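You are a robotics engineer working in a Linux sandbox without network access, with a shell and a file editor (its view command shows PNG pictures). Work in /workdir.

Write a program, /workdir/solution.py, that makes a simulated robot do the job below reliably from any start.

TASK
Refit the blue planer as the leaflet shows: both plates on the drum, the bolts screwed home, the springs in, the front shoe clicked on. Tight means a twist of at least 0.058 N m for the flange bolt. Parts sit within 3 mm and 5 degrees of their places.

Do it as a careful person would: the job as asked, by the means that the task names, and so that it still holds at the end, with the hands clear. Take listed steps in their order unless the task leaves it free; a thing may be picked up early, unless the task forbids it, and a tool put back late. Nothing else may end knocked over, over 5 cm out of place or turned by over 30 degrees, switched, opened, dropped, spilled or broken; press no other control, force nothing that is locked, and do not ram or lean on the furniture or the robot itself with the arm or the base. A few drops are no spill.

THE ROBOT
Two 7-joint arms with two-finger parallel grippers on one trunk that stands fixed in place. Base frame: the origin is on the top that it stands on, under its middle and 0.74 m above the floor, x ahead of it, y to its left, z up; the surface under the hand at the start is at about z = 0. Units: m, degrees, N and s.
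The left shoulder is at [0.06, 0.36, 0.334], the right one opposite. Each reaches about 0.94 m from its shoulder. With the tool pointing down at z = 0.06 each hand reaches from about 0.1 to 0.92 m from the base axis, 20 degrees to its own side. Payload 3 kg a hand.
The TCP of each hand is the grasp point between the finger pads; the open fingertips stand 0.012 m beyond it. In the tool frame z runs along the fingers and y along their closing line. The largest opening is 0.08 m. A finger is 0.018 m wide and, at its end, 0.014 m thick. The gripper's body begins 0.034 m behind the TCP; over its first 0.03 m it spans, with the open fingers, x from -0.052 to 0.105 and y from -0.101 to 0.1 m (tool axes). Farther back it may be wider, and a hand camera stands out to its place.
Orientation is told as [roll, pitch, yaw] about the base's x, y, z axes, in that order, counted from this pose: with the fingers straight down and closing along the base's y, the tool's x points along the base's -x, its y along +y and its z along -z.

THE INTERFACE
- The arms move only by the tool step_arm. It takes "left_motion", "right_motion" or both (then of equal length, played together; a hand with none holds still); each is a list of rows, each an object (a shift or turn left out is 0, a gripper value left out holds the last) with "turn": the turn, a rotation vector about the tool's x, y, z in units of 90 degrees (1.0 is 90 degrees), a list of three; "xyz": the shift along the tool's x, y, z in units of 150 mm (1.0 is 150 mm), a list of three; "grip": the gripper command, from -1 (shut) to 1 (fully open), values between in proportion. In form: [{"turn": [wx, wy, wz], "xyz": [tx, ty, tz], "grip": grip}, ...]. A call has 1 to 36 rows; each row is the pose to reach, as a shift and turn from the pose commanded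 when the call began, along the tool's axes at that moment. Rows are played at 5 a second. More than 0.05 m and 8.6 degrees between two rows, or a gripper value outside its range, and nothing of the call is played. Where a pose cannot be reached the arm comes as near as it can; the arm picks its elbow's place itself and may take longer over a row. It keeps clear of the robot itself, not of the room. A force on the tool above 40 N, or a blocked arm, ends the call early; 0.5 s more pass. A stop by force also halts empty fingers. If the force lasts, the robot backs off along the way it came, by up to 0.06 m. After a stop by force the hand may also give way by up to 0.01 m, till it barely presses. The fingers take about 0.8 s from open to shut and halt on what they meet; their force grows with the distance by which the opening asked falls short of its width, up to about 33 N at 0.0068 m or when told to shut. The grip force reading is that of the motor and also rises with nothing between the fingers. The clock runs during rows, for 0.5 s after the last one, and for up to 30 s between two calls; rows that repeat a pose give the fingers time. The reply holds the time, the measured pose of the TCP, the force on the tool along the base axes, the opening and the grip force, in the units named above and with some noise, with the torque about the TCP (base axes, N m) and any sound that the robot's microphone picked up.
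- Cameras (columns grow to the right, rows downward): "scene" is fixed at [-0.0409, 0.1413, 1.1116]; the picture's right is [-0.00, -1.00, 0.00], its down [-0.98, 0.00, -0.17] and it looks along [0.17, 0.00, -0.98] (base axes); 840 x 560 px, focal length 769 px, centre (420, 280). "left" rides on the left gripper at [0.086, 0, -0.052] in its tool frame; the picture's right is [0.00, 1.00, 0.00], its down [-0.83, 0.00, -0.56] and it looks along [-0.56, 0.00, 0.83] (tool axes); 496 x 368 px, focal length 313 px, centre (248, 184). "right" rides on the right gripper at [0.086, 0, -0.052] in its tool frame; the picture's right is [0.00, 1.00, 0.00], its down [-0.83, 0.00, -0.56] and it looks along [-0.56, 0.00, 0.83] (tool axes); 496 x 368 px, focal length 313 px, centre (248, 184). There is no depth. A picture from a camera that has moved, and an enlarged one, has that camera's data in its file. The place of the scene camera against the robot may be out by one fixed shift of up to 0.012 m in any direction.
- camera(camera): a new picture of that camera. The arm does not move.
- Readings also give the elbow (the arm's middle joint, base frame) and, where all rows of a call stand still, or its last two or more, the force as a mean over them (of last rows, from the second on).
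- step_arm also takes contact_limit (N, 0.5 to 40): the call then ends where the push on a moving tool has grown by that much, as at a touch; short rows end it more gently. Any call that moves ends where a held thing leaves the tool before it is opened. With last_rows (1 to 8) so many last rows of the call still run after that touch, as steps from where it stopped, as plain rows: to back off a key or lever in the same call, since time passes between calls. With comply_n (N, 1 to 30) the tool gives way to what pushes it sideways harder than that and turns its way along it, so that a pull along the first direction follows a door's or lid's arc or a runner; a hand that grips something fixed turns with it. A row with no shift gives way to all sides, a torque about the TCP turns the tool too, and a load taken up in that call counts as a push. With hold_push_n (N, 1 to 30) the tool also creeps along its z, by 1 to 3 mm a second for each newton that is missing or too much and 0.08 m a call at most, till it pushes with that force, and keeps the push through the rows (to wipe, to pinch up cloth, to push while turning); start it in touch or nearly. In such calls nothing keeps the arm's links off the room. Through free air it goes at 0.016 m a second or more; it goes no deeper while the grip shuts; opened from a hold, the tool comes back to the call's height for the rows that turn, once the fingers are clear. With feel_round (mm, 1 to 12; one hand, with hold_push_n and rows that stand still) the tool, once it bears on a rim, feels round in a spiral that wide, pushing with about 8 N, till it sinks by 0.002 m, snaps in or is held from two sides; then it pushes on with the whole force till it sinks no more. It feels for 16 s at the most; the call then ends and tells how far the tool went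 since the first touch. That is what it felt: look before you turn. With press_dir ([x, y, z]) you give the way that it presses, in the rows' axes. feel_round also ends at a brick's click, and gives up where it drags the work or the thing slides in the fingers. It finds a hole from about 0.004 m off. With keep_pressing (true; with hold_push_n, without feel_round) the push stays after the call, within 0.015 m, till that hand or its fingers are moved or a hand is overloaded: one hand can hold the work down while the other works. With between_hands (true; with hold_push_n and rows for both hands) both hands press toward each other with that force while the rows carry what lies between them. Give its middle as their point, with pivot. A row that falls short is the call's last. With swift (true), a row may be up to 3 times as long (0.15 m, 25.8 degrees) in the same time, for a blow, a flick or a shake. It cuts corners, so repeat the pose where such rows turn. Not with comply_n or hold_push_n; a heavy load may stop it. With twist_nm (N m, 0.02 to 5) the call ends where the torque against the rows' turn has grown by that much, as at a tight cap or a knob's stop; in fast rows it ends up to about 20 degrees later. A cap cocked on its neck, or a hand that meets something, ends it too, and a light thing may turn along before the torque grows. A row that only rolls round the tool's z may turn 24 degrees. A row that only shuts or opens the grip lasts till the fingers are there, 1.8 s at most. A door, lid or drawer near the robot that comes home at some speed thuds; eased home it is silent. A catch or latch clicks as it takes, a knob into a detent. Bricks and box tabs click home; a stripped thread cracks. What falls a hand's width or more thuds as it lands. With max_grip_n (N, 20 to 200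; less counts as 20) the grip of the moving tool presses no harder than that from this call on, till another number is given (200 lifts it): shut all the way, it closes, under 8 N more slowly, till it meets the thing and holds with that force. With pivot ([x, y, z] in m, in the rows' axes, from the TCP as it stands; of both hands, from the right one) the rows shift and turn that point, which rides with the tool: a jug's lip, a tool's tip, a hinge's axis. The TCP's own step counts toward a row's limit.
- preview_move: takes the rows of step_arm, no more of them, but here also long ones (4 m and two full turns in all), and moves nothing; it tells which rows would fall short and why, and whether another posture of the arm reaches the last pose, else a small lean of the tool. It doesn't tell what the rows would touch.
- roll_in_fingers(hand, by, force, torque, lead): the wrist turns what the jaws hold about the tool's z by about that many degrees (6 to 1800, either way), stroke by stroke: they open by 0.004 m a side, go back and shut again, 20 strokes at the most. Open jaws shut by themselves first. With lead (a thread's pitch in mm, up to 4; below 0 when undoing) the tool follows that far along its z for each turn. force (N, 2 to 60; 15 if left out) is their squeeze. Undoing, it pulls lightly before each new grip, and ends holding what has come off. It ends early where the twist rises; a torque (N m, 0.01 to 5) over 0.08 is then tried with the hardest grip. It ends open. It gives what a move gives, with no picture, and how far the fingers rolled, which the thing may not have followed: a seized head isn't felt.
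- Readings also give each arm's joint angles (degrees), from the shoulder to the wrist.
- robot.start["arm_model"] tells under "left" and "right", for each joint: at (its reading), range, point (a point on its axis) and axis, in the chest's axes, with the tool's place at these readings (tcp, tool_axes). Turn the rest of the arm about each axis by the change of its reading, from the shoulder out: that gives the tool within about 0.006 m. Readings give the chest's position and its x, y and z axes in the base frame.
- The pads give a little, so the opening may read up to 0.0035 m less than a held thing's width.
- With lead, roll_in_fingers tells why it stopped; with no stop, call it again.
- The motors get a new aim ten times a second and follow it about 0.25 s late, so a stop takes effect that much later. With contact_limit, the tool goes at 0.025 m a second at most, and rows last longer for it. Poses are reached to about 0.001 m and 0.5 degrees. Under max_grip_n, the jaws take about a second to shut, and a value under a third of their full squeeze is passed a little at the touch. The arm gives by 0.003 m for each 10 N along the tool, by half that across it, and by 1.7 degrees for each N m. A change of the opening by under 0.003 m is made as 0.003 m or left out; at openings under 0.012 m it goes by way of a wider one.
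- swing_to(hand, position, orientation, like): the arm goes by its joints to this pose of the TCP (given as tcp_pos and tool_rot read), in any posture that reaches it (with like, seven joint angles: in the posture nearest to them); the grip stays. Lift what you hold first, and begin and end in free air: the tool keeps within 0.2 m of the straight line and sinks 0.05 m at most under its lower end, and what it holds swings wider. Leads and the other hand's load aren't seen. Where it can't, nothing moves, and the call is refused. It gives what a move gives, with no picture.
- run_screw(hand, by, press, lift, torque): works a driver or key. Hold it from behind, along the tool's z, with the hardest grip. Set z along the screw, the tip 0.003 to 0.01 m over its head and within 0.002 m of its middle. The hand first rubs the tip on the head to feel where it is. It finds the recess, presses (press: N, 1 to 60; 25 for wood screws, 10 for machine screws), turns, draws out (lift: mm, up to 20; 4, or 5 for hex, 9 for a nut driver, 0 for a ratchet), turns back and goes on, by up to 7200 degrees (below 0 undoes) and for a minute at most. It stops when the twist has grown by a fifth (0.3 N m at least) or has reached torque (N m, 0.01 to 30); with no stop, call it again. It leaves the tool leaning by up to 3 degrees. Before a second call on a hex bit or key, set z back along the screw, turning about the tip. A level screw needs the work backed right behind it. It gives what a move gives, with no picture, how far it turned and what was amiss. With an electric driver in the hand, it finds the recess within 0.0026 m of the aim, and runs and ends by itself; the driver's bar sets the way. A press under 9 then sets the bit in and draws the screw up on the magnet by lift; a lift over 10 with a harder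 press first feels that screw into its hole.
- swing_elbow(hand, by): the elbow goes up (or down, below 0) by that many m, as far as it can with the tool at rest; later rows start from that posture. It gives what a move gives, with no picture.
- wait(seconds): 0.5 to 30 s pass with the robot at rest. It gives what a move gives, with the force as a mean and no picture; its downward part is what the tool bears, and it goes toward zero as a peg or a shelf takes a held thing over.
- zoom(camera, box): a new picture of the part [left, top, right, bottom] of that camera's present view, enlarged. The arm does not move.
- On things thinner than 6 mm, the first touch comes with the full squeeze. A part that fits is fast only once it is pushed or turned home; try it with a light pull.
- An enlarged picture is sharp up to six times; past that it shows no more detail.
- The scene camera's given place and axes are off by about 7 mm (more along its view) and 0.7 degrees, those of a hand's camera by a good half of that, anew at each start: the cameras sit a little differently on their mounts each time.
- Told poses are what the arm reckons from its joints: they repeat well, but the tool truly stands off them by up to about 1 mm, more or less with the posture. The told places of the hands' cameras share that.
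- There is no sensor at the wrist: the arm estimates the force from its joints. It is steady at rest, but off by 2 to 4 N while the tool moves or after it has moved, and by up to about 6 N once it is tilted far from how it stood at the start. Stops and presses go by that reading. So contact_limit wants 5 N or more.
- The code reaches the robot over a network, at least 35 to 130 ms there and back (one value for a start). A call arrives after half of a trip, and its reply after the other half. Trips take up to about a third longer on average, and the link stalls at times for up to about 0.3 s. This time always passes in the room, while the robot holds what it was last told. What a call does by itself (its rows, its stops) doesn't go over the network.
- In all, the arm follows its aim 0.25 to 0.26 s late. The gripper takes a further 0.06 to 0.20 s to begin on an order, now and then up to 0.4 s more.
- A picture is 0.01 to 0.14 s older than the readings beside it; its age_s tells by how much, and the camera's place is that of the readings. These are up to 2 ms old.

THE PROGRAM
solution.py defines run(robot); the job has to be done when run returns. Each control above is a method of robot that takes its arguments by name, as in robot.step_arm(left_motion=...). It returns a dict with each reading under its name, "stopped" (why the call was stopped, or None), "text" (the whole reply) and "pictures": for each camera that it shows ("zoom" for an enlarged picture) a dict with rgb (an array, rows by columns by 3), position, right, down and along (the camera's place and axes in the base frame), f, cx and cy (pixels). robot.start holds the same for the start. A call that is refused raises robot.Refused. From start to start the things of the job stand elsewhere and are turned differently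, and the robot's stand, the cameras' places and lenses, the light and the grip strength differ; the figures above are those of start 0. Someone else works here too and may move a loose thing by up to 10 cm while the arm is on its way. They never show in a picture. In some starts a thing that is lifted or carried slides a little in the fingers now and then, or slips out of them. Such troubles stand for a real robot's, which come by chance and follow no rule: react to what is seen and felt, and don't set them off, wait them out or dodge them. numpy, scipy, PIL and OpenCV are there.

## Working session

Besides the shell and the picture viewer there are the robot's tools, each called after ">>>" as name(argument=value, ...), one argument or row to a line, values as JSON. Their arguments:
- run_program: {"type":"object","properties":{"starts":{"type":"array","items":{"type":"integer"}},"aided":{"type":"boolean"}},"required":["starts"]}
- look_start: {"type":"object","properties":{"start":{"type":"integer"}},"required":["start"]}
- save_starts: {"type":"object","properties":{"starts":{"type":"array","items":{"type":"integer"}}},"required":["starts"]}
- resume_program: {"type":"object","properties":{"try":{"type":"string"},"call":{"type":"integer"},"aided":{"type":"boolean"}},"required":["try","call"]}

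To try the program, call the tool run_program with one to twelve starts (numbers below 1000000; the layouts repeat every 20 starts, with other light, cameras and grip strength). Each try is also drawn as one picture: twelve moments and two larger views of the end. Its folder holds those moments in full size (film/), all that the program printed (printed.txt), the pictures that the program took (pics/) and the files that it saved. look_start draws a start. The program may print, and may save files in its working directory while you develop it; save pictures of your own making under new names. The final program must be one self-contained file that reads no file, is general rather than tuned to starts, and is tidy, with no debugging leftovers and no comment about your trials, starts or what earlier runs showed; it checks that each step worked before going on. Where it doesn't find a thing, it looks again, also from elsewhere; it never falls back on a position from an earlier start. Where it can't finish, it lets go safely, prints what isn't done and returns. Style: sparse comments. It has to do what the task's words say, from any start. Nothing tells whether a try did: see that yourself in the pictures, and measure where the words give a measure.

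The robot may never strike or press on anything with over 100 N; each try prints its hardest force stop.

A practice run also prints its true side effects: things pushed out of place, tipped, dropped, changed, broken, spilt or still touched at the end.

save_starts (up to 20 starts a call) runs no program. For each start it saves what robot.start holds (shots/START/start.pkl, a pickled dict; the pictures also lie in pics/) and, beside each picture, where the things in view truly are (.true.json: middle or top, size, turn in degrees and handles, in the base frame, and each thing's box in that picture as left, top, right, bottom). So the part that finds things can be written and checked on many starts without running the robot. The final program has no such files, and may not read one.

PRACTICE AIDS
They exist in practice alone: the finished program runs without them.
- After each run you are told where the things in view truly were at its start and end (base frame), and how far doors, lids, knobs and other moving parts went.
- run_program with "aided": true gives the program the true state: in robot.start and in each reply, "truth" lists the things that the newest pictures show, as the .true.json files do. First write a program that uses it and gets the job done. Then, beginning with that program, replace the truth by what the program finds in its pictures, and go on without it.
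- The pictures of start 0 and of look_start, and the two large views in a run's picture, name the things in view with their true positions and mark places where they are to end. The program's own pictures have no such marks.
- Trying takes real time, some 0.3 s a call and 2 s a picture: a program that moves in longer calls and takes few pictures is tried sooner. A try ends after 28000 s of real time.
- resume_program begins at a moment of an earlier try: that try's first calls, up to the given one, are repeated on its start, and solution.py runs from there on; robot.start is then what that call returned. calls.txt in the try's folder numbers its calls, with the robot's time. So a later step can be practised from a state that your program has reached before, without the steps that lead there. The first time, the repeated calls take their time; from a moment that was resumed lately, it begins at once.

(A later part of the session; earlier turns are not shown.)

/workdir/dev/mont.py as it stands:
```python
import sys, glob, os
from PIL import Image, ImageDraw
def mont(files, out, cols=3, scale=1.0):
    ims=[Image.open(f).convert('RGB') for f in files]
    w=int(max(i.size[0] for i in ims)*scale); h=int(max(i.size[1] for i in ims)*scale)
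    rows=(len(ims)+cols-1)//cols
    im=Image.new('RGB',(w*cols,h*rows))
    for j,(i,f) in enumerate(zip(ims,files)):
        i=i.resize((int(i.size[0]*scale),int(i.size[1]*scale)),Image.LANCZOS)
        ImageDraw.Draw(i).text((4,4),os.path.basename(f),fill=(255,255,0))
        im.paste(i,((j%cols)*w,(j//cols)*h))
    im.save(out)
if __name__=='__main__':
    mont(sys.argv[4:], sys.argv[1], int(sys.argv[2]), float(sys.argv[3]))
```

>>> run_program(
  starts=[83,85,86,91,92,95,96,97],
)

```text
start 83: the program ran to its end; ended at 1793 s after 748 calls; force stops 0; side effects: none; picture: runs/066_start83/film.png
truly, at the start (base frame, m): setting plate middle [0.244, 0.35, 0.021], turned -90.0 degrees; drum clamp plate middle [0.244, 0.298, 0.022], turned -90.0 degrees; shoe spring middle [0.268, 0.055, 0.014], turned -92.0 degrees; flange bolt middle [0.231, 0.255, 0.022], turned -90.0 degrees; flange bolt middle [0.261, 0.255, 0.022], turned -90.0 degrees; flange bolt middle [0.246, 0.231, 0.022], turned -90.0 degrees; front shoe middle [0.31, -0.099, 0.017], turned 109.0 degrees; planer leaflet middle [0.541, 0.495, 0.133], turned -79.0 degrees
truly, at the end (base frame, m): setting plate middle [0.377, 0.11, 0.153], turned -90.0 degrees; drum clamp plate middle [0.377, 0.11, 0.156], turned -90.0 degrees; shoe spring middle [0.354, 0.054, 0.147], turned -95.0 degrees; shoe spring middle [0.399, 0.054, 0.147], turned 157.0 degrees; flange bolt middle [0.377, 0.11, 0.155], turned -79.0 degrees; flange bolt middle [0.35, 0.11, 0.155], turned -69.0 degrees; flange bolt middle [0.404, 0.11, 0.155], turned -78.0 degrees; front shoe middle [0.377, 0.054, 0.149], turned 90.0 degrees; pivot nut middle [0.377, -0.27, 0.049], turned -90.0 degrees
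Setback: the spring was not gripped.

start 85: the program ran to its end; ended at 4161 s after 1804 calls; force stops 6, the hardest at 40 N; side effects: none; picture: runs/066_start85/film.png
truly, at the start (base frame, m): setting plate middle [0.194, 0.25, 0.021], turned -90.0 degrees; drum clamp plate middle [0.194, 0.198, 0.022], turned -90.0 degrees; shoe spring middle [0.175, -0.021, 0.014], turned -90.0 degrees; shoe spring middle [0.214, -0.022, 0.014], turned -108.0 degrees; flange bolt middle [0.181, 0.155, 0.022], turned -90.0 degrees; flange bolt middle [0.211, 0.155, 0.022], turned -90.0 degrees; flange bolt middle [0.196, 0.131, 0.022], turned -90.0 degrees; front shoe middle [0.18, -0.119, 0.018], turned -105.0 degrees; planer leaflet middle [0.521, 0.306, 0.133], turned -87.0 degrees
truly, at the end (base frame, m): setting plate middle [0.327, 0.01, 0.153], turned -90.0 degrees; drum clamp plate middle [0.192, 0.178, 0.012], turned 90.0 degrees; shoe spring middle [0.175, -0.021, 0.014], turned -90.0 degrees; shoe spring middle [0.214, -0.022, 0.014], turned -108.0 degrees; flange bolt middle [0.18, 0.154, 0.022], turned -87.0 degrees; flange bolt middle [0.211, 0.154, 0.022], turned -89.0 degrees; flange bolt middle [0.196, 0.131, 0.022], turned -90.0 degrees; front shoe middle [0.18, -0.119, 0.018], turned -105.0 degrees; planer leaflet middle [0.521, 0.306, 0.133], turned -87.0 degrees
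Setback: the right arm was stopped: stopped in row 6 (right hand): the held thing left the tool; the commanded pose is now the measured one.
Setback: the right arm was stopped: stopped in row 5 (right hand): the held thing left the tool; the commanded pose is now the measured one.
Setback: the fingers met something on their way to the clamp plate.
Setback: the clamp plate cannot be got at.
Setback: the clamp plate cannot be got at.
Setback: the clamp plate cannot be got at.
Setback: there is no way to grip the clamp plate.
Not done: clamp plate, bolt, bolt, bolt, spring, spring, front shoe.

start 86: the program ran to its end; ended at 1512 s after 594 calls; force stops 0; side effects: none; picture: runs/066_start86/film.png
truly, at the start (base frame, m): setting plate middle [0.244, 0.2, 0.021], turned -90.0 degrees; drum clamp plate middle [0.244, 0.148, 0.022], turned -90.0 degrees; shoe spring middle [0.249, -0.101, 0.014], turned -88.0 degrees; shoe spring middle [0.263, -0.071, 0.014], turned -90.0 degrees; flange bolt middle [0.231, 0.105, 0.022], turned -90.0 degrees; flange bolt middle [0.261, 0.105, 0.022], turned -90.0 degrees; flange bolt middle [0.246, 0.081, 0.022], turned -90.0 degrees; front shoe middle [0.251, -0.185, 0.02], turned -179.0 degrees; planer leaflet middle [0.557, 0.299, 0.133], turned -73.0 degrees
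truly, at the end (base frame, m): setting plate middle [0.377, -0.04, 0.153], turned -89.0 degrees; drum clamp plate middle [0.377, -0.04, 0.156], turned -90.0 degrees; shoe spring middle [0.4, -0.097, 0.147], turned -20.0 degrees; shoe spring middle [0.356, -0.096, 0.147], turned -114.0 degrees; flange bolt middle [0.377, -0.04, 0.155], turned -76.0 degrees; flange bolt middle [0.35, -0.04, 0.155], turned -71.0 degrees; flange bolt middle [0.404, -0.04, 0.155], turned -72.0 degrees; front shoe middle [0.377, -0.096, 0.149], turned -90.0 degrees; pivot nut middle [0.377, -0.42, 0.049], turned -90.0 degrees

start 91: the program ran to its end; ended at 1435 s after 551 calls; force stops 0; side effects: none; picture: runs/066_start91/film.png
truly, at the start (base frame, m): setting plate middle [0.244, 0.15, 0.021], turned -90.0 degrees; drum clamp plate middle [0.244, 0.098, 0.022], turned -90.0 degrees; shoe spring middle [0.225, -0.121, 0.014], turned -90.0 degrees; shoe spring middle [0.263, -0.121, 0.014], turned -90.0 degrees; flange bolt middle [0.231, 0.055, 0.022], turned -90.0 degrees; flange bolt middle [0.261, 0.055, 0.022], turned -90.0 degrees; flange bolt middle [0.246, 0.031, 0.022], turned -90.0 degrees; front shoe middle [0.317, -0.345, 0.017], turned 36.0 degrees; planer leaflet middle [0.579, 0.168, 0.133], turned -75.0 degrees
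truly, at the end (base frame, m): setting plate middle [0.377, -0.09, 0.153], turned -90.0 degrees; drum clamp plate middle [0.377, -0.09, 0.156], turned -89.0 degrees; shoe spring middle [0.355, -0.146, 0.147], turned -121.0 degrees; shoe spring middle [0.399, -0.146, 0.147], turned -94.0 degrees; flange bolt middle [0.377, -0.09, 0.155], turned -81.0 degrees; flange bolt middle [0.35, -0.09, 0.155], turned -72.0 degrees; flange bolt middle [0.404, -0.09, 0.155], turned -74.0 degrees; front shoe middle [0.377, -0.146, 0.149], turned 90.0 degrees; pivot nut middle [0.377, -0.47, 0.049], turned -90.0 degrees

start 92: the program ran to its end; ended at 1796 s after 745 calls; force stops 0; side effects: none; picture: runs/066_start92/film.png
truly, at the start (base frame, m): setting plate middle [0.194, 0.15, 0.021], turned -90.0 degrees; drum clamp plate middle [0.194, 0.098, 0.022], turned -90.0 degrees; flange bolt middle [0.181, 0.055, 0.022], turned -90.0 degrees; flange bolt middle [0.211, 0.055, 0.022], turned -90.0 degrees; flange bolt middle [0.196, 0.031, 0.022], turned -90.0 degrees; front shoe middle [0.193, -0.237, 0.018], turned -168.0 degrees; planer leaflet middle [0.549, 0.291, 0.133], turned -81.0 degrees
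truly, at the end (base frame, m): setting plate middle [0.327, -0.09, 0.153], turned -90.0 degrees; drum clamp plate middle [0.327, -0.09, 0.156], turned -90.0 degrees; shoe spring middle [0.306, -0.145, 0.147], turned 162.0 degrees; shoe spring middle [0.349, -0.146, 0.147], turned 33.0 degrees; flange bolt middle [0.327, -0.09, 0.155], turned -77.0 degrees; flange bolt middle [0.3, -0.09, 0.155], turned -71.0 degrees; flange bolt middle [0.354, -0.09, 0.155], turned -79.0 degrees; front shoe middle [0.327, -0.146, 0.149], turned 90.0 degrees; pivot nut middle [0.327, -0.47, 0.049], turned -90.0 degrees

start 95: the program ran to its end; ended at 1441 s after 578 calls; force stops 0; side effects: none; picture: runs/066_start95/film.png
truly, at the start (base frame, m): setting plate middle [0.244, 0.25, 0.021], turned -90.0 degrees; drum clamp plate middle [0.244, 0.198, 0.022], turned -90.0 degrees; shoe spring middle [0.225, -0.021, 0.014], turned -90.0 degrees; shoe spring middle [0.263, -0.021, 0.014], turned -90.0 degrees; flange bolt middle [0.231, 0.155, 0.022], turned -90.0 degrees; flange bolt middle [0.261, 0.155, 0.022], turned -90.0 degrees; flange bolt middle [0.246, 0.131, 0.022], turned -90.0 degrees; front shoe middle [0.241, -0.167, 0.017], turned 73.0 degrees; planer leaflet middle [0.561, 0.309, 0.133], turned -77.0 degrees
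truly, at the end (base frame, m): setting plate middle [0.377, 0.01, 0.153], turned -89.0 degrees; drum clamp plate middle [0.377, 0.01, 0.156], turned -89.0 degrees; shoe spring middle [0.355, -0.046, 0.147], turned -91.0 degrees; shoe spring middle [0.398, -0.046, 0.147], turned -97.0 degrees; flange bolt middle [0.404, 0.01, 0.155], turned -75.0 degrees; flange bolt middle [0.35, 0.01, 0.155], turned -69.0 degrees; flange bolt middle [0.377, 0.01, 0.155], turned -77.0 degrees; front shoe middle [0.377, -0.046, 0.149], turned 90.0 degrees; pivot nut middle [0.377, -0.37, 0.049], turned -90.0 degrees

start 96: the program ran to its end; ended at 1568 s after 589 calls; force stops 0; side effects: none; picture: runs/066_start96/film.png
truly, at the start (base frame, m): setting plate middle [0.244, 0.1, 0.021], turned -90.0 degrees; drum clamp plate middle [0.244, 0.048, 0.022], turned -90.0 degrees; shoe spring middle [0.223, -0.196, 0.014], turned -80.0 degrees; shoe spring middle [0.263, -0.171, 0.014], turned -90.0 degrees; flange bolt middle [0.231, 0.005, 0.022], turned -90.0 degrees; flange bolt middle [0.261, 0.005, 0.022], turned -90.0 degrees; flange bolt middle [0.246, -0.019, 0.022], turned -90.0 degrees; front shoe middle [0.241, -0.286, 0.018], turned 133.0 degrees; planer leaflet middle [0.619, 0.196, 0.133], turned -94.0 degrees; pivot nut middle [0.377, -0.52, 0.049], turned -90.0 degrees
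truly, at the end (base frame, m): setting plate middle [0.377, -0.14, 0.153], turned -90.0 degrees; drum clamp plate middle [0.377, -0.14, 0.156], turned -90.0 degrees; shoe spring middle [0.399, -0.196, 0.147], turned 0.0 degrees; shoe spring middle [0.355, -0.196, 0.147], turned -89.0 degrees; flange bolt middle [0.377, -0.14, 0.155], turned -78.0 degrees; flange bolt middle [0.35, -0.14, 0.155], turned -72.0 degrees; flange bolt middle [0.404, -0.14, 0.155], turned -76.0 degrees; front shoe middle [0.377, -0.196, 0.149], turned -90.0 degrees; pivot nut middle [0.377, -0.52, 0.049], turned -90.0 degrees

start 97: the program ran to its end; ended at 1618 s after 668 calls; force stops 2, the hardest at 40 N; side effects: none; picture: runs/066_start97/film.png
truly, at the start (base frame, m): setting plate middle [0.144, 0.2, 0.021], turned -90.0 degrees; drum clamp plate middle [0.144, 0.148, 0.022], turned -90.0 degrees; shoe spring middle [0.125, -0.096, 0.014], turned -92.0 degrees; shoe spring middle [0.163, -0.071, 0.014], turned -90.0 degrees; flange bolt middle [0.131, 0.105, 0.022], turned -90.0 degrees; flange bolt middle [0.161, 0.105, 0.022], turned -90.0 degrees; flange bolt middle [0.146, 0.081, 0.022], turned -90.0 degrees; front shoe middle [0.142, -0.193, 0.017], turned 68.0 degrees; planer leaflet middle [0.517, 0.324, 0.133], turned -90.0 degrees; door key middle [0.233, 0.666, 0.044], turned -90.0 degrees
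truly, at the end (base frame, m): setting plate middle [0.277, -0.04, 0.153], turned -90.0 degrees; drum clamp plate middle [0.277, -0.04, 0.156], turned -90.0 degrees; shoe spring middle [0.299, -0.096, 0.147], turned -155.0 degrees; shoe spring middle [0.255, -0.096, 0.147], turned -93.0 degrees; flange bolt middle [0.277, -0.04, 0.155], turned -79.0 degrees; flange bolt middle [0.25, -0.04, 0.155], turned -80.0 degrees; flange bolt middle [0.304, -0.04, 0.155], turned -78.0 degrees; front shoe middle [0.277, -0.096, 0.149], turned 90.0 degrees; pivot nut middle [0.277, -0.42, 0.049], turned -90.0 degrees
```

```bash
cd /workdir && cp solution.py dev/solution_verified_066.py; ls runs/066_start85/pics/*.png | wc -l; grep -n -i "force\|stop" runs/066_start85/calls.txt | head; ls runs/066_start85 runs/066_start85/film; ls runs/066_start85/pics/*.png | awk -F/ '{print $4}' | sort -n | tr '\n' ' ' | cut -c1-2500
```

```text
278
runs/066_start85:
calls.txt
film
film.png
pics
printed.txt
solution.py

runs/066_start85/film:
00_0s.png
01_66s.png
02_165s.png
03_359s.png
04_576s.png
05_944s.png
06_1320s.png
07_1640s.png
08_2042s.png
09_2826s.png
10_3502s.png
11_4161s.png
000_left.png 000_right.png 000_scene.png 007_right.png 011_right.png 012_zoom.png 013_zoom.png 017_zoom.png 020_zoom.png 024_zoom.png 027_zoom.png 031_zoom.png 035_zoom.png 039_zoom.png 043_zoom.png 047_zoom.png 057_zoom.png 067_zoom.png 076_zoom.png 086_zoom.png 096_zoom.png 123_zoom.png 133_zoom.png 137_zoom.png 140_zoom.png 144_zoom.png 152_zoom.png 157_zoom.png 165_zoom.png 174_zoom.png 183_zoom.png 188_zoom.png 199_zoom.png 202_zoom.png 205_zoom.png 217_zoom.png 242_zoom.png 258_zoom.png 261_zoom.png 265_zoom.png 269_zoom.png 277_zoom.png 278_zoom.png 291_zoom.png 294_zoom.png 299_zoom.png 308_zoom.png 316_zoom.png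 326_zoom.png 336_zoom.png 345_zoom.png 355_zoom.png 363_zoom.png 373_zoom.png 381_zoom.png 386_zoom.png 404_zoom.png 407_zoom.png 410_zoom.png 418_zoom.png 422_zoom.png 431_zoom.png 434_zoom.png 444_zoom.png 459_zoom.png 467_zoom.png 475_zoom.png 484_zoom.png 492_zoom.png 501_zoom.png 509_zoom.png 518_zoom.png 527_zoom.png 531_zoom.png 541_zoom.png 549_zoom.png 558_zoom.png 563_zoom.png 572_zoom.png 580_zoom.png 588_zoom.png 593_zoom.png 603_zoom.png 611_zoom.png 619_zoom.png 624_zoom.png 633_zoom.png 641_zoom.png 649_zoom.png 654_zoom.png 663_zoom.png 671_zoom.png 679_zoom.png 684_zoom.png 693_zoom.png 701_zoom.png 709_zoom.png 714_zoom.png 723_zoom.png 731_zoom.png 739_zoom.png 743_zoom.png 754_zoom.png 762_zoom.png 770_zoom.png 774_zoom.png 784_zoom.png 793_zoom.png 802_zoom.png 806_zoom.png 816_zoom.png 824_zoom.png 832_zoom.png 837_zoom.png 847_zoom.png 855_zoom.png 863_zoom.png 867_zoom.png 877_zoom.png 885_zoom.png 894_zoom.png 908_left.png 909_zoom.png 910_zoom.png 913_zoom.png 916_zoom.png 919_zoom.png 922_zoom.png 925_zoom.png 928_zoom.png 937_zoom.png 940_zoom.png 948_zoom.png 951_zoom.png 959_zoom.png 962_zoom.png 966_zoom.png 975_zoom.png 978_zoom.png 981_zoom.png 984_zoom.png 987_zoom.png 998_zoom.png 1001_zoom.png 1005_zoom.png 1008_zoom.png 1011_zoom.png 1022_zoom.png 1025_zoom.png 1028_zoom.png 1036_zoom.png 1040_zoom.png 1050_zoom.png 1053_zoom.png 1056_zoom.png 1064_zoom.png 1067_zoom.png 1078_zoom.png 1081_zoom.png 1085_zoom.png 1088_zoom.png 1092_zoom.png 1102_zoom.png 1105_zoom.png 1108_zoom.png 1116_zoom.png 1120_zoom.png 1129_zoom.png 1132_zoom.png 1135_zoom.png 1138_zoom.png 1141_zoom.png 1151_zoom.png 1154_zoom.png 1157_zoom.png 1160_zoom.png 1164_zoom.png 1175_zoom.png 1178_zoom.png 1181_zoom.png 1184_zoom.png 1187_zoom.png 1196_zoom.png 1199_zoom.png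 1202_zoom.png 1205_zoom.png 1209_zoom.png 1218_zoom.png 1221_zo
```

View /workdir/runs/066_start85/film.png

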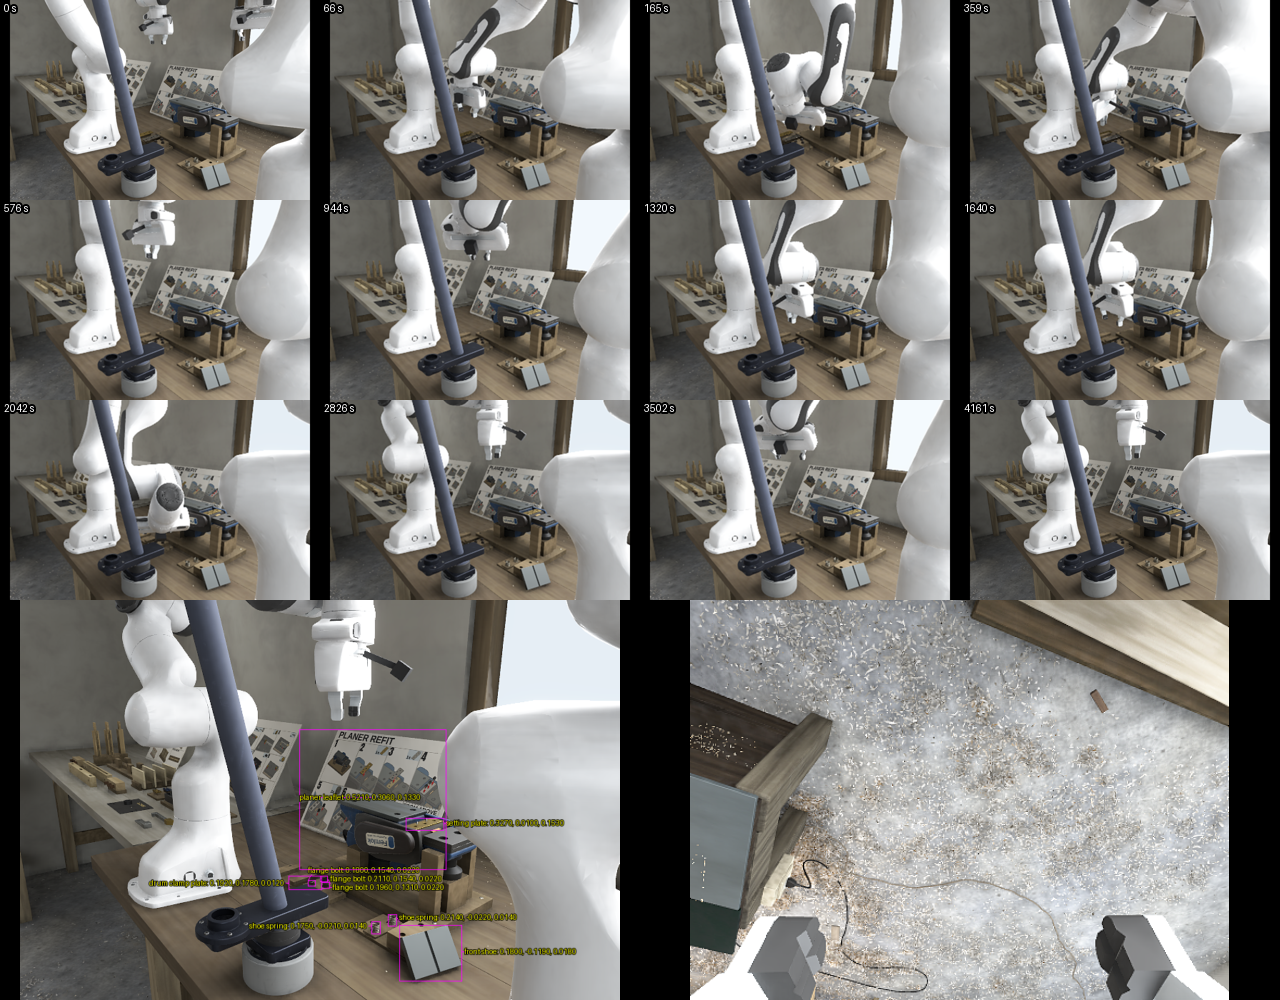

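```bash
cd /workdir && cat src/10_shift.py
```

```text
# ---------------------------------------------------------------- parts that lie awkwardly

# Tilts at which a part stays on the bench, each with the tilts from which it falls there.
STANDS = {SETTING: {0: (0, 15, -15)}, CLAMP: {0: (0, 15, -15)}, BOLT: {0: (0,), 69: (68, 78), 110: (102, 118)},
          SPRING: {0: (0, 16), 90: (90,)}, SHOE: {0: (0,), 56: (56, 78), 90: (87,), 180: (180,)}}


def leans(thing):
    return thing.kind is SHOE and 20 < thing.tilt < 70


def rocking(shoe):
    """The poses of a leaning shoe, high side at +y, as it turns up about the tips of its pegs."""
    T, pegs = shoe.pose @ rz(180 * (shoe.pose[2, 1] < 0)), at(z=-SHOE.height)
    return [T @ pegs @ rx(-a) @ inv(pegs) for a in np.linspace(-4, heading(T[2, 2:0:-1]), 16)]


def resting(thing, T, spot):
    """The part turned as in T, with its middle over the spot and its foot as high as that."""
    copy = Thing(thing.kind, T, real=thing.real)
    copy.pose = at(*(spot - copy.middle)[:2], spot[2] - copy.corners[:, 2].min()) @ T
    return copy


def level(thing):
    """A flat part as it comes to lie on the bench; a leaning shoe is taken to be rocked onto its pegs."""
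    T = rocking(thing)[-1] if thing.kind is SHOE and thing.tilt < 70 else thing.pose
    over = rx(180 * thing.overturned)
    return resting(thing, rz(heading(T[:3, 0])) @ over, np.r_[carry(T, thing.kind.middle)[:2], BENCH])


class Shifter(Porter):
    """Gets a part into a place and a pose from which it can be taken to its seat."""

    def handy(self, ways, goals=None, need=3.5):
        """Whether one of these grips could be taken with ease, and would then serve for the goals."""
        ways = (grip for grip in self.roomy(ways, [(7, need)], 1) if goals is None or self.serves(grip, goals))
        return any(map(self.within_reach, islice(ways, 20)))

    def distances(self, thing, shift=(0, 0, 0)):
        """How far a part would be from each thing round it after this shift."""
        points = carry(thing.pose, thing.kind.shape.points[::2]) + shift
        return np.r_[outside(points, FIXTURES).max(0).min(0),
                     [t.kind.shape.distance(carry(inv(t.pose), points)).min() for t in self.besides(thing)]]

    @lru_cache(2)
    def open_places(self, hand):
        """Places on the bench, first those where this hand can lean the most ways."""
        def ways(spot):
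            tools = [[at(*spot + 25 * UP) @ R @ DOWN for R in turned(ry(lean), 360, 60)] for lean in (-28, 0, 45)]
            counts = [sum(has_room(T, 30, 1) and self.can_reach(at(z=HOVER) @ T, [T]) for T in row) for row in tools]
            return np.sqrt(counts).sum()

        spots = box(range(-260, 181, 70), range(-215, 501, 70), (BENCH,))
        spots = [spot for spot in spots[self.on_bench(spots)] if floors(spot, 45).max() == BENCH]
        return sorted(spots, key=lambda spot: -ways(spot))

    def clearings(self, thing):
        """Open places with room for this part, well apart and not yet tried often."""
        taken = []
        for spot in self.open_places(self.hand):
            if all(np.linalg.norm(spot - other) > 110 for other in taken) and sum(s is spot for s in self.visited) < 4:
                if (np.linalg.norm(self.unseen - spot, axis=1) < 50).any():
                    self.scan(spot)
                if all(np.linalg.norm(spot - t.middle) > thing.kind.radius + t.kind.radius + 25
                       for t in self.besides(thing)):
                    taken.append(spot)
                    yield spot

    def stations(self, thing, spot, goals, steps):
        """The goals at a spot on the bench from which a part gets to further goals in so many steps."""
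        kind, poses = thing.kind, []
        if tuple(spot) not in goals.stations:
            for (rest, tilts), yaw in product(STANDS[kind].items(), range(0, 360, 30)):
                copy = resting(thing, rz(yaw) @ ry(rest), spot)
                if not (copy.lying and goals.seated) and self.handy(grips(copy, True), goals):
                    for tilt in tilts:
                        T = resting(thing, rz(yaw) @ ry(tilt), spot).pose
                        poses += turned_on(T, 360 if kind in PLATES else 180)
            goals.stations[tuple(spot)] = Goals(poses)
        found = goals.stations[tuple(spot)]
        return self.stations(thing, spot, found, steps - 1) if steps > 1 else found

    def upright(self, thing, seat):
        """A round or overturned part goes to its seat by way of the rear sole, where the hand can lean far."""
        return self.stations(thing, PERCH, seat, 1) if thing.kind.round or thing.overturned else seat

    def lay(self, thing, seat):
        """Set a part down in the open so that it takes the fewest further grips to its seat."""
        ways, goals = list(self.roomy(grips(thing))), self.upright(thing, seat)
        if goals is not seat and self.bring(ways, goals):
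            return PERCH
        if thing.overturned and self.bring(ways, self.stations(thing, PERCH, seat, 2)):
            return PERCH
        for steps in (1, 2) if any(map(self.within_reach, ways)) else ():
            for spot in islice(self.clearings(thing), 3):
                if self.bring(ways, self.stations(thing, spot, goals, steps)):
                    self.visited.append(spot)
                    return spot
        return None

    def move_out(self, thing, seat):
        """Take a part out of a tight corner as it lies."""
        if any(np.linalg.norm((spot - thing.middle)[:2]) < 45 for spot in self.visited):
            return None
        ways = list(self.roomy(pinches(thing) + (grips(thing) if thing.kind is SHOE else [])))
        for spot in islice(self.clearings(thing), 3) if any(map(self.within_reach, ways)) else ():
            copies = [resting(thing, rz(yaw) @ thing.pose, spot) for yaw in range(0, 360, 30)]
            if thing.kind.round:
                goals = self.stations(thing, spot, self.upright(thing, seat), 2)
                poses = [c.pose for c in copies if self.handy(grips(c, True), goals)]
            else:
                poses = [c.pose for c in copies if self.handy(grips(level(c), True))]
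            if self.bring(ways, Goals(poses)):
                self.visited.append(spot)
                return spot
        return None

    def shifted(self, thing, shift):
        """A part as it would be after a shift, or None if it has no place there."""
        kind, end = thing.kind, thing.middle + shift
        fall = thing.corners[:, 2].min() - floors(end).max()
        if fall > 40 or not self.on_bench(end[None])[0] or kind.round and floors(end, -4).max() < floors(end, 4).max():
            return None
        if kind.round:
            return Thing(kind, at(*shift[:2], -max(0.0, fall)) @ thing.pose, real=thing)
        copy = Thing(kind, at(*shift) @ thing.pose, real=thing)
        if self.distances(level(copy))[1:].min() > 3:
            return level(copy)
        return copy if kind in PLATES and (thing.tilt < 8 or abs(unit(shift) @ thing.pose[:3, 0]) > 0.9) else None

    def shifts(self, thing):
        """Straight free ways along which a part can slide, the shortest first, and the part at their ends."""
        now = self.distances(thing).clip(None, 2.5) - 0.3
        steps, ride = span(100, 5) if thing.kind.round else span(132, 12), 3 * UP * (thing.kind in PLATES)
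        for shift in sorted(box(steps, steps, (0,)), key=np.linalg.norm)[1:]:
            copy, way = self.shifted(thing, shift), np.linspace(shift, 0.15 * shift, 6) + ride
            if copy and all((self.distances(thing, part) > now).all() for part in way):
                yield shift, copy

    def presses(self, thing, tools, opening, path):
        """Those tool poses from which the hand has room and reach for a path of shifts."""
        for need, tool in product((3, 1), sorted(tools, key=swerve)):
            poses = [at(*shift) @ tool for shift in path]
            if (all(has_room(T, opening, need, self.besides(thing)) for T in poses)
                    and self.can_reach(at(z=HOVER) @ poses[0], poses)):
                yield poses

    def touches(self, thing):
        """Openings, each with the tool's poses in which both fingertips or one of them can bear on a part."""
        kind, tips = thing.kind, [(0, (0, 6, -6, 10, -10)), (76, (45, -45))]
        if kind is SHOE and thing.tilt < 70:
            tops = [carry(rocking(thing)[1], (0, 29, 0)) if thing.tilt > 20 else thing.pose[:3, 3]]
            tips = [(SPREAD * (thing.tilt <= 20), (0,))]
        else:
            points = carry(thing.pose, kind.shape.points)
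            tops = [np.r_[p[:2], points[np.hypot(*(points - p).T[:2]) < kind.width / 2 + 7, 2].max()]
                    for p in carry(thing.pose, kind.middle + box((0,) if kind.round else (0, -28, 28), (0,), (0,)))]
        for top, (opening, asides) in product(tops, tips):
            tools = [at(*top) @ rz(yaw) @ at(y=aside) @ leaning(tilt, 0)
                     for yaw, aside, tilt in product(range(0, 360, 15), asides, range(-30, 41, 10))]
            tools = [poses[0] for poses in islice(self.presses(thing, tools, opening, [np.zeros(3)]), 40)]
            if tools:
                yield opening, tools

    def slides(self, thing):
        """Shifts that bring a part to where it can be gripped, then those that at least get it off its tray."""
        def handy(part):
            return self.handy(grips(part, True) if part.kind is SHOE else pinches(part, (-30, 0, 30), (0,)))

        if thing.kind is SHOE and abs(thing.pose[2, 1]) > 0.95:
            # A shoe on its long edge is tipped toward its pegs.
            yield -20 * thing.pose[:3, 2]
        if thing.kind in PLATES and thing.middle[2] > -20:
            # A plate that has fallen on the drum is drawn away from the pins, onto a flat.
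            yield ((0, 62, SOLE) if thing.middle[1] > 10 else (0, -63, FRONT)) - thing.middle
        lower = []
        for shift, copy in islice(self.shifts(thing), 0 if handy(thing) and not leans(thing) else 200):
            if handy(copy):
                yield shift
            elif copy.corners[:, 2].min() < thing.corners[:, 2].min() - 4:
                lower.append(shift)
        yield from lower

    def drag(self, thing, _):
        """Slide a part under the fingertips."""
        hand, touches = self.hand, list(self.touches(thing))
        for shift in self.slides(thing) if touches else ():
            back = 4 * unit(shift)
            for opening, tools in touches:
                for poses in islice(self.presses(thing, tools, opening, [-back, shift / 2, shift]), 3):
                    if self.approach(poses[0], poses[1:], opening):
                        self.look_again(thing)
                        hand.move(at(z=5) @ poses[0], speed=40)
                        hand.feel(at(z=-3) @ poses[0], 6, 10)
                        way = shift + 0.75 * back
                        if thing.kind.round:
                            hand.play(polyline(hand.aim, [at(*T, -1.5) @ hand.aim for T in ((0, 0), way[:2])], 2, 3))
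                        else:
                            hand.wipe([at(*way) @ hand.aim])
                        return thing.middle + shift
        return None

    def push(self, spring, goals):
        """Push a standing spring along its floor with the side of the fingers, which keeps it on its feet."""
        hand = self.hand
        ends = [(shift, copy) for shift, copy in self.shifts(spring) if copy.middle[2] > spring.middle[2] - 3][:60]
        for shift in islice((shift for shift, copy in ends[::-1] if self.handy(grips(copy), goals, 1.5)), 8):
            behind, way = at(*spring.middle + 8.5 * UP) @ rz(heading(shift)) @ at(-19), shift + 2.5 * unit(shift)
            tools = [behind @ at(y=aside) @ leaning(tilt, depth) @ rz(spin) for depth, aside, tilt, spin in product(
                (11, 7.5, 5), (0, 5, -5, 10, -10), (0, 10, 20, 30), (0, 180))]
            for poses in islice(self.presses(spring, tools, 0, np.linspace(0, way, 4)), 3):
                if self.approach(poses[0], poses[1:], 0):
                    self.look_again(spring)
                    if hand.feel(poses[0], 6, 15):
                        raise Trouble('the fingers met something on their way to the spring')
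                    hand.move(poses[-1], at(*shift) @ poses[0], speed=12)
                    return spring.middle + shift
        return None

    def rock(self, shoe, _):
        """Stand a leaning shoe on its pegs: one fingertip leads its high side down till both bear on it."""
        hand, copy = self.hand, self.shifted(shoe, np.zeros(3))
        if not copy or not self.handy(grips(copy, True)):
            return None
        turns = rocking(shoe)
        path = [carry(T, (0, 26, 0)) - carry(turns[-1], (0, 26, 0)) for T in turns]
        tools = [turns[-1] @ rz(yaw) @ leaning(tilt, 0) for yaw, tilt in product((0, 180), range(-30, 31, 10))]
        for poses in islice(self.presses(shoe, tools, SPREAD, path), 3):
            if self.approach(poses[0], poses[-1:], SPREAD):
                self.look_again(shoe)
                hand.move(at(z=3) @ poses[0], speed=40)
                hand.play(poses + poses[-1:])
                hand.feel(at(z=-8) @ hand.aim, 6, 10)
                return copy.middle
        return None

    def shift(self, things, goals):
        """Improve matters for one of the parts, and find it again."""
        for thing in things:
            gentle = {SPRING: [self.push] * (thing.tilt < 20),
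                      SHOE: [self.rock] * leans(thing) + [self.drag] * (thing.tilt < 70)}.get(thing.kind, [])
            for way in [self.lay, *gentle, self.move_out, self.drag]:
                spot = way(thing, goals)
                if spot is not None:
                    self.hand.move(at(z=5) @ self.hand.aim, speed=10)
                    self.hand.move(at(z=HOVER) @ self.hand.aim, speed=50)
                    self.things, self.last_seen = self.besides(thing), spot
                    self.unseen = np.unique(np.vstack([self.unseen, PLANER_SPOTS]), axis=0)
                    return self.scan_for(thing.kind, spot)
        raise NoWay(f'there is no way to grip the {things[0].kind.name}')
```

```bash
cd /workdir && P=runs/066_start85/pics; python3 dev/mont.py view/s85.png 4 0.66 $P/404_zoom.png $P/407_zoom.png $P/410_zoom.png $P/418_zoom.png $P/422_zoom.png $P/431_zoom.png $P/434_zoom.png $P/444_zoom.png $P/922_zoom.png $P/925_zoom.png $P/937_zoom.png $P/951_zoom.png $P/1001_zoom.png $P/1022_zoom.png $P/1105_zoom.png $P/1199_zoom.png; ls $P/*.png | awk -F/ '{print $4}' | sort -n | tail -30 | tr '\n' ' '; grep -n "" runs/066_start85/calls.txt | awk '{print $2}' | awk 'NR>1{d=$1-p; if(d>20) printf "%d:%.0f ", NR, d} {p=$1}'
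```

```text
1689_zoom.png 1697_zoom.png 1701_zoom.png 1711_zoom.png 1719_zoom.png 1728_zoom.png 1741_zoom.png 1744_zoom.png 1747_zoom.png 1755_zoom.png 1758_zoom.png 1766_zoom.png 1769_zoom.png 1778_zoom.png 1781_zoom.png 1786_zoom.png 1807_zoom.png 1810_zoom.png 1813_zoom.png 1816_zoom.png 1819_zoom.png 1828_zoom.png 1831_zoom.png 1834_zoom.png 1838_zoom.png 1848_zoom.png 1862_zoom.png 1865_zoom.png 1868_zoom.png 1871_zoom.png 158:24 292:25 344:24 435:24 484:30 514:28 543:30 573:30 602:30 631:30 660:30 689:30 719:23 750:23 780:20 874:22 896:22 907:30 928:30 951:30 979:30 1006:30 1029:30 1057:30 1078:30 1100:28 1123:30 1144:30 1165:30 1247:24 1279:28 1338:23 1367:21 1397:23 1426:21 1499:24 1569:20 1712:30 1747:30 1769:30 1801:31 
```

View /workdir/view/s85.png

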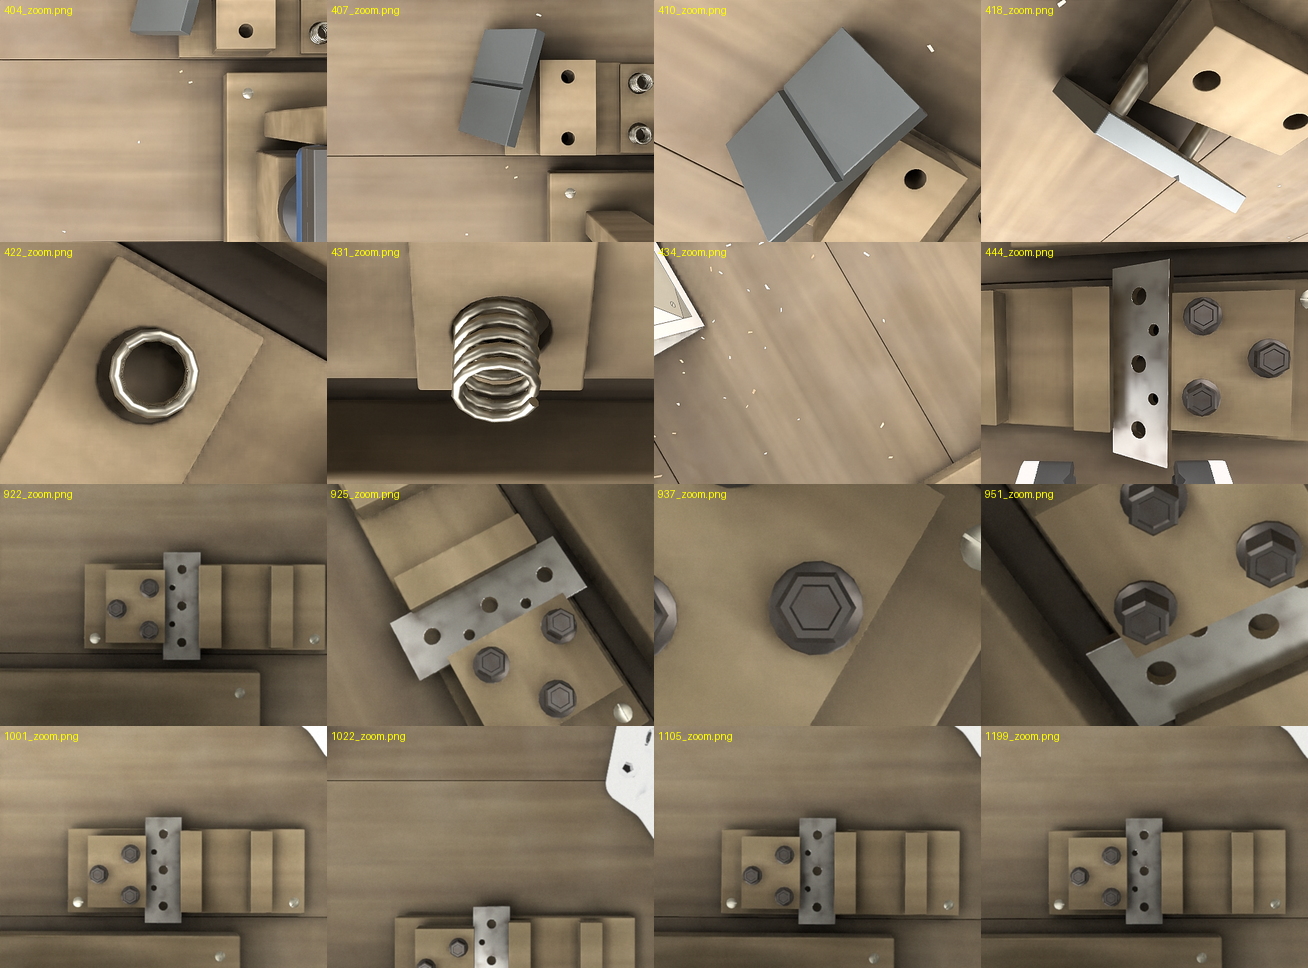

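```bash
cd /workdir && for r in runs/065_start80 runs/066_start97; do cmp solution.py $r/solution.py && echo same as $r; done; grep -n "open(\|truth\|pickle\|import " solution.py; grep -n -i "start [0-9]\|trial\|debug\|TODO\|run 0" solution.py; awk 'length > 120' solution.py | wc -l; head -20 solution.py; python3 - <<'E'
import glob,re
from PIL import Image, ImageDraw
runs=[f'runs/065_start{s}' for s in (80,81,82,84,87,88,89,98)]+[f'runs/066_start{s}' for s in (83,86,91,92,95,96,97)]
im=Image.new('RGB',(5*298,3*221))
for j,r in enumerate(runs):
    f=max(glob.glob(r+'/pics/*_zoom.png'),key=lambda p:int(p.split('/')[-1].split('_')[0]))
    i=Image.open(f).convert('RGB').resize((298,221),Image.LANCZOS)
    ImageDraw.Draw(i).text((4,4),r.split('_')[-1],fill=(255,255,0))
    im.paste(i,((j%5)*298,(j//5)*221))
im.save('view/final.png')
E
```

```text
same as runs/065_start80
same as runs/066_start97
6:import math
7:from contextlib import suppress
8:from functools import lru_cache
9:from itertools import accumulate, islice, product
11:import cv2
12:import numpy as np
13:from scipy.optimize import least_squares
14:from scipy.spatial import ConvexHull
15:from scipy.spatial.transform import Rotation
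0
"""Refit the planer: two plates, three bolts, two springs and the front shoe.

Lengths are in mm, angles in degrees, poses are 4x4 matrices. The planer's frame has its origin
at the drum's middle hole, x along the row of holes and y toward the rear sole.
"""
import math
from contextlib import suppress
from functools import lru_cache
from itertools import accumulate, islice, product

import cv2
import numpy as np
from scipy.optimize import least_squares
from scipy.spatial import ConvexHull
from scipy.spatial.transform import Rotation

UP = np.array([0.0, 0.0, 1.0])


class Trouble(Exception):
```

View /workdir/view/final.png

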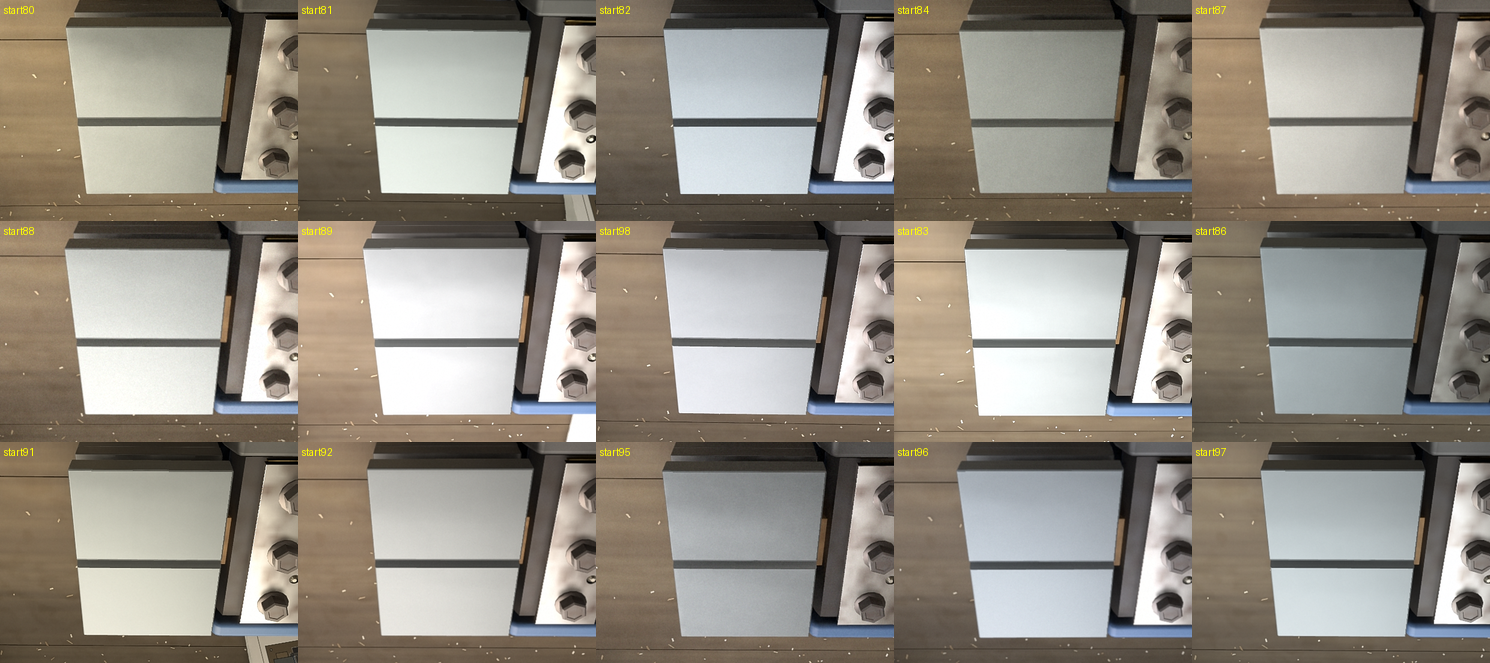

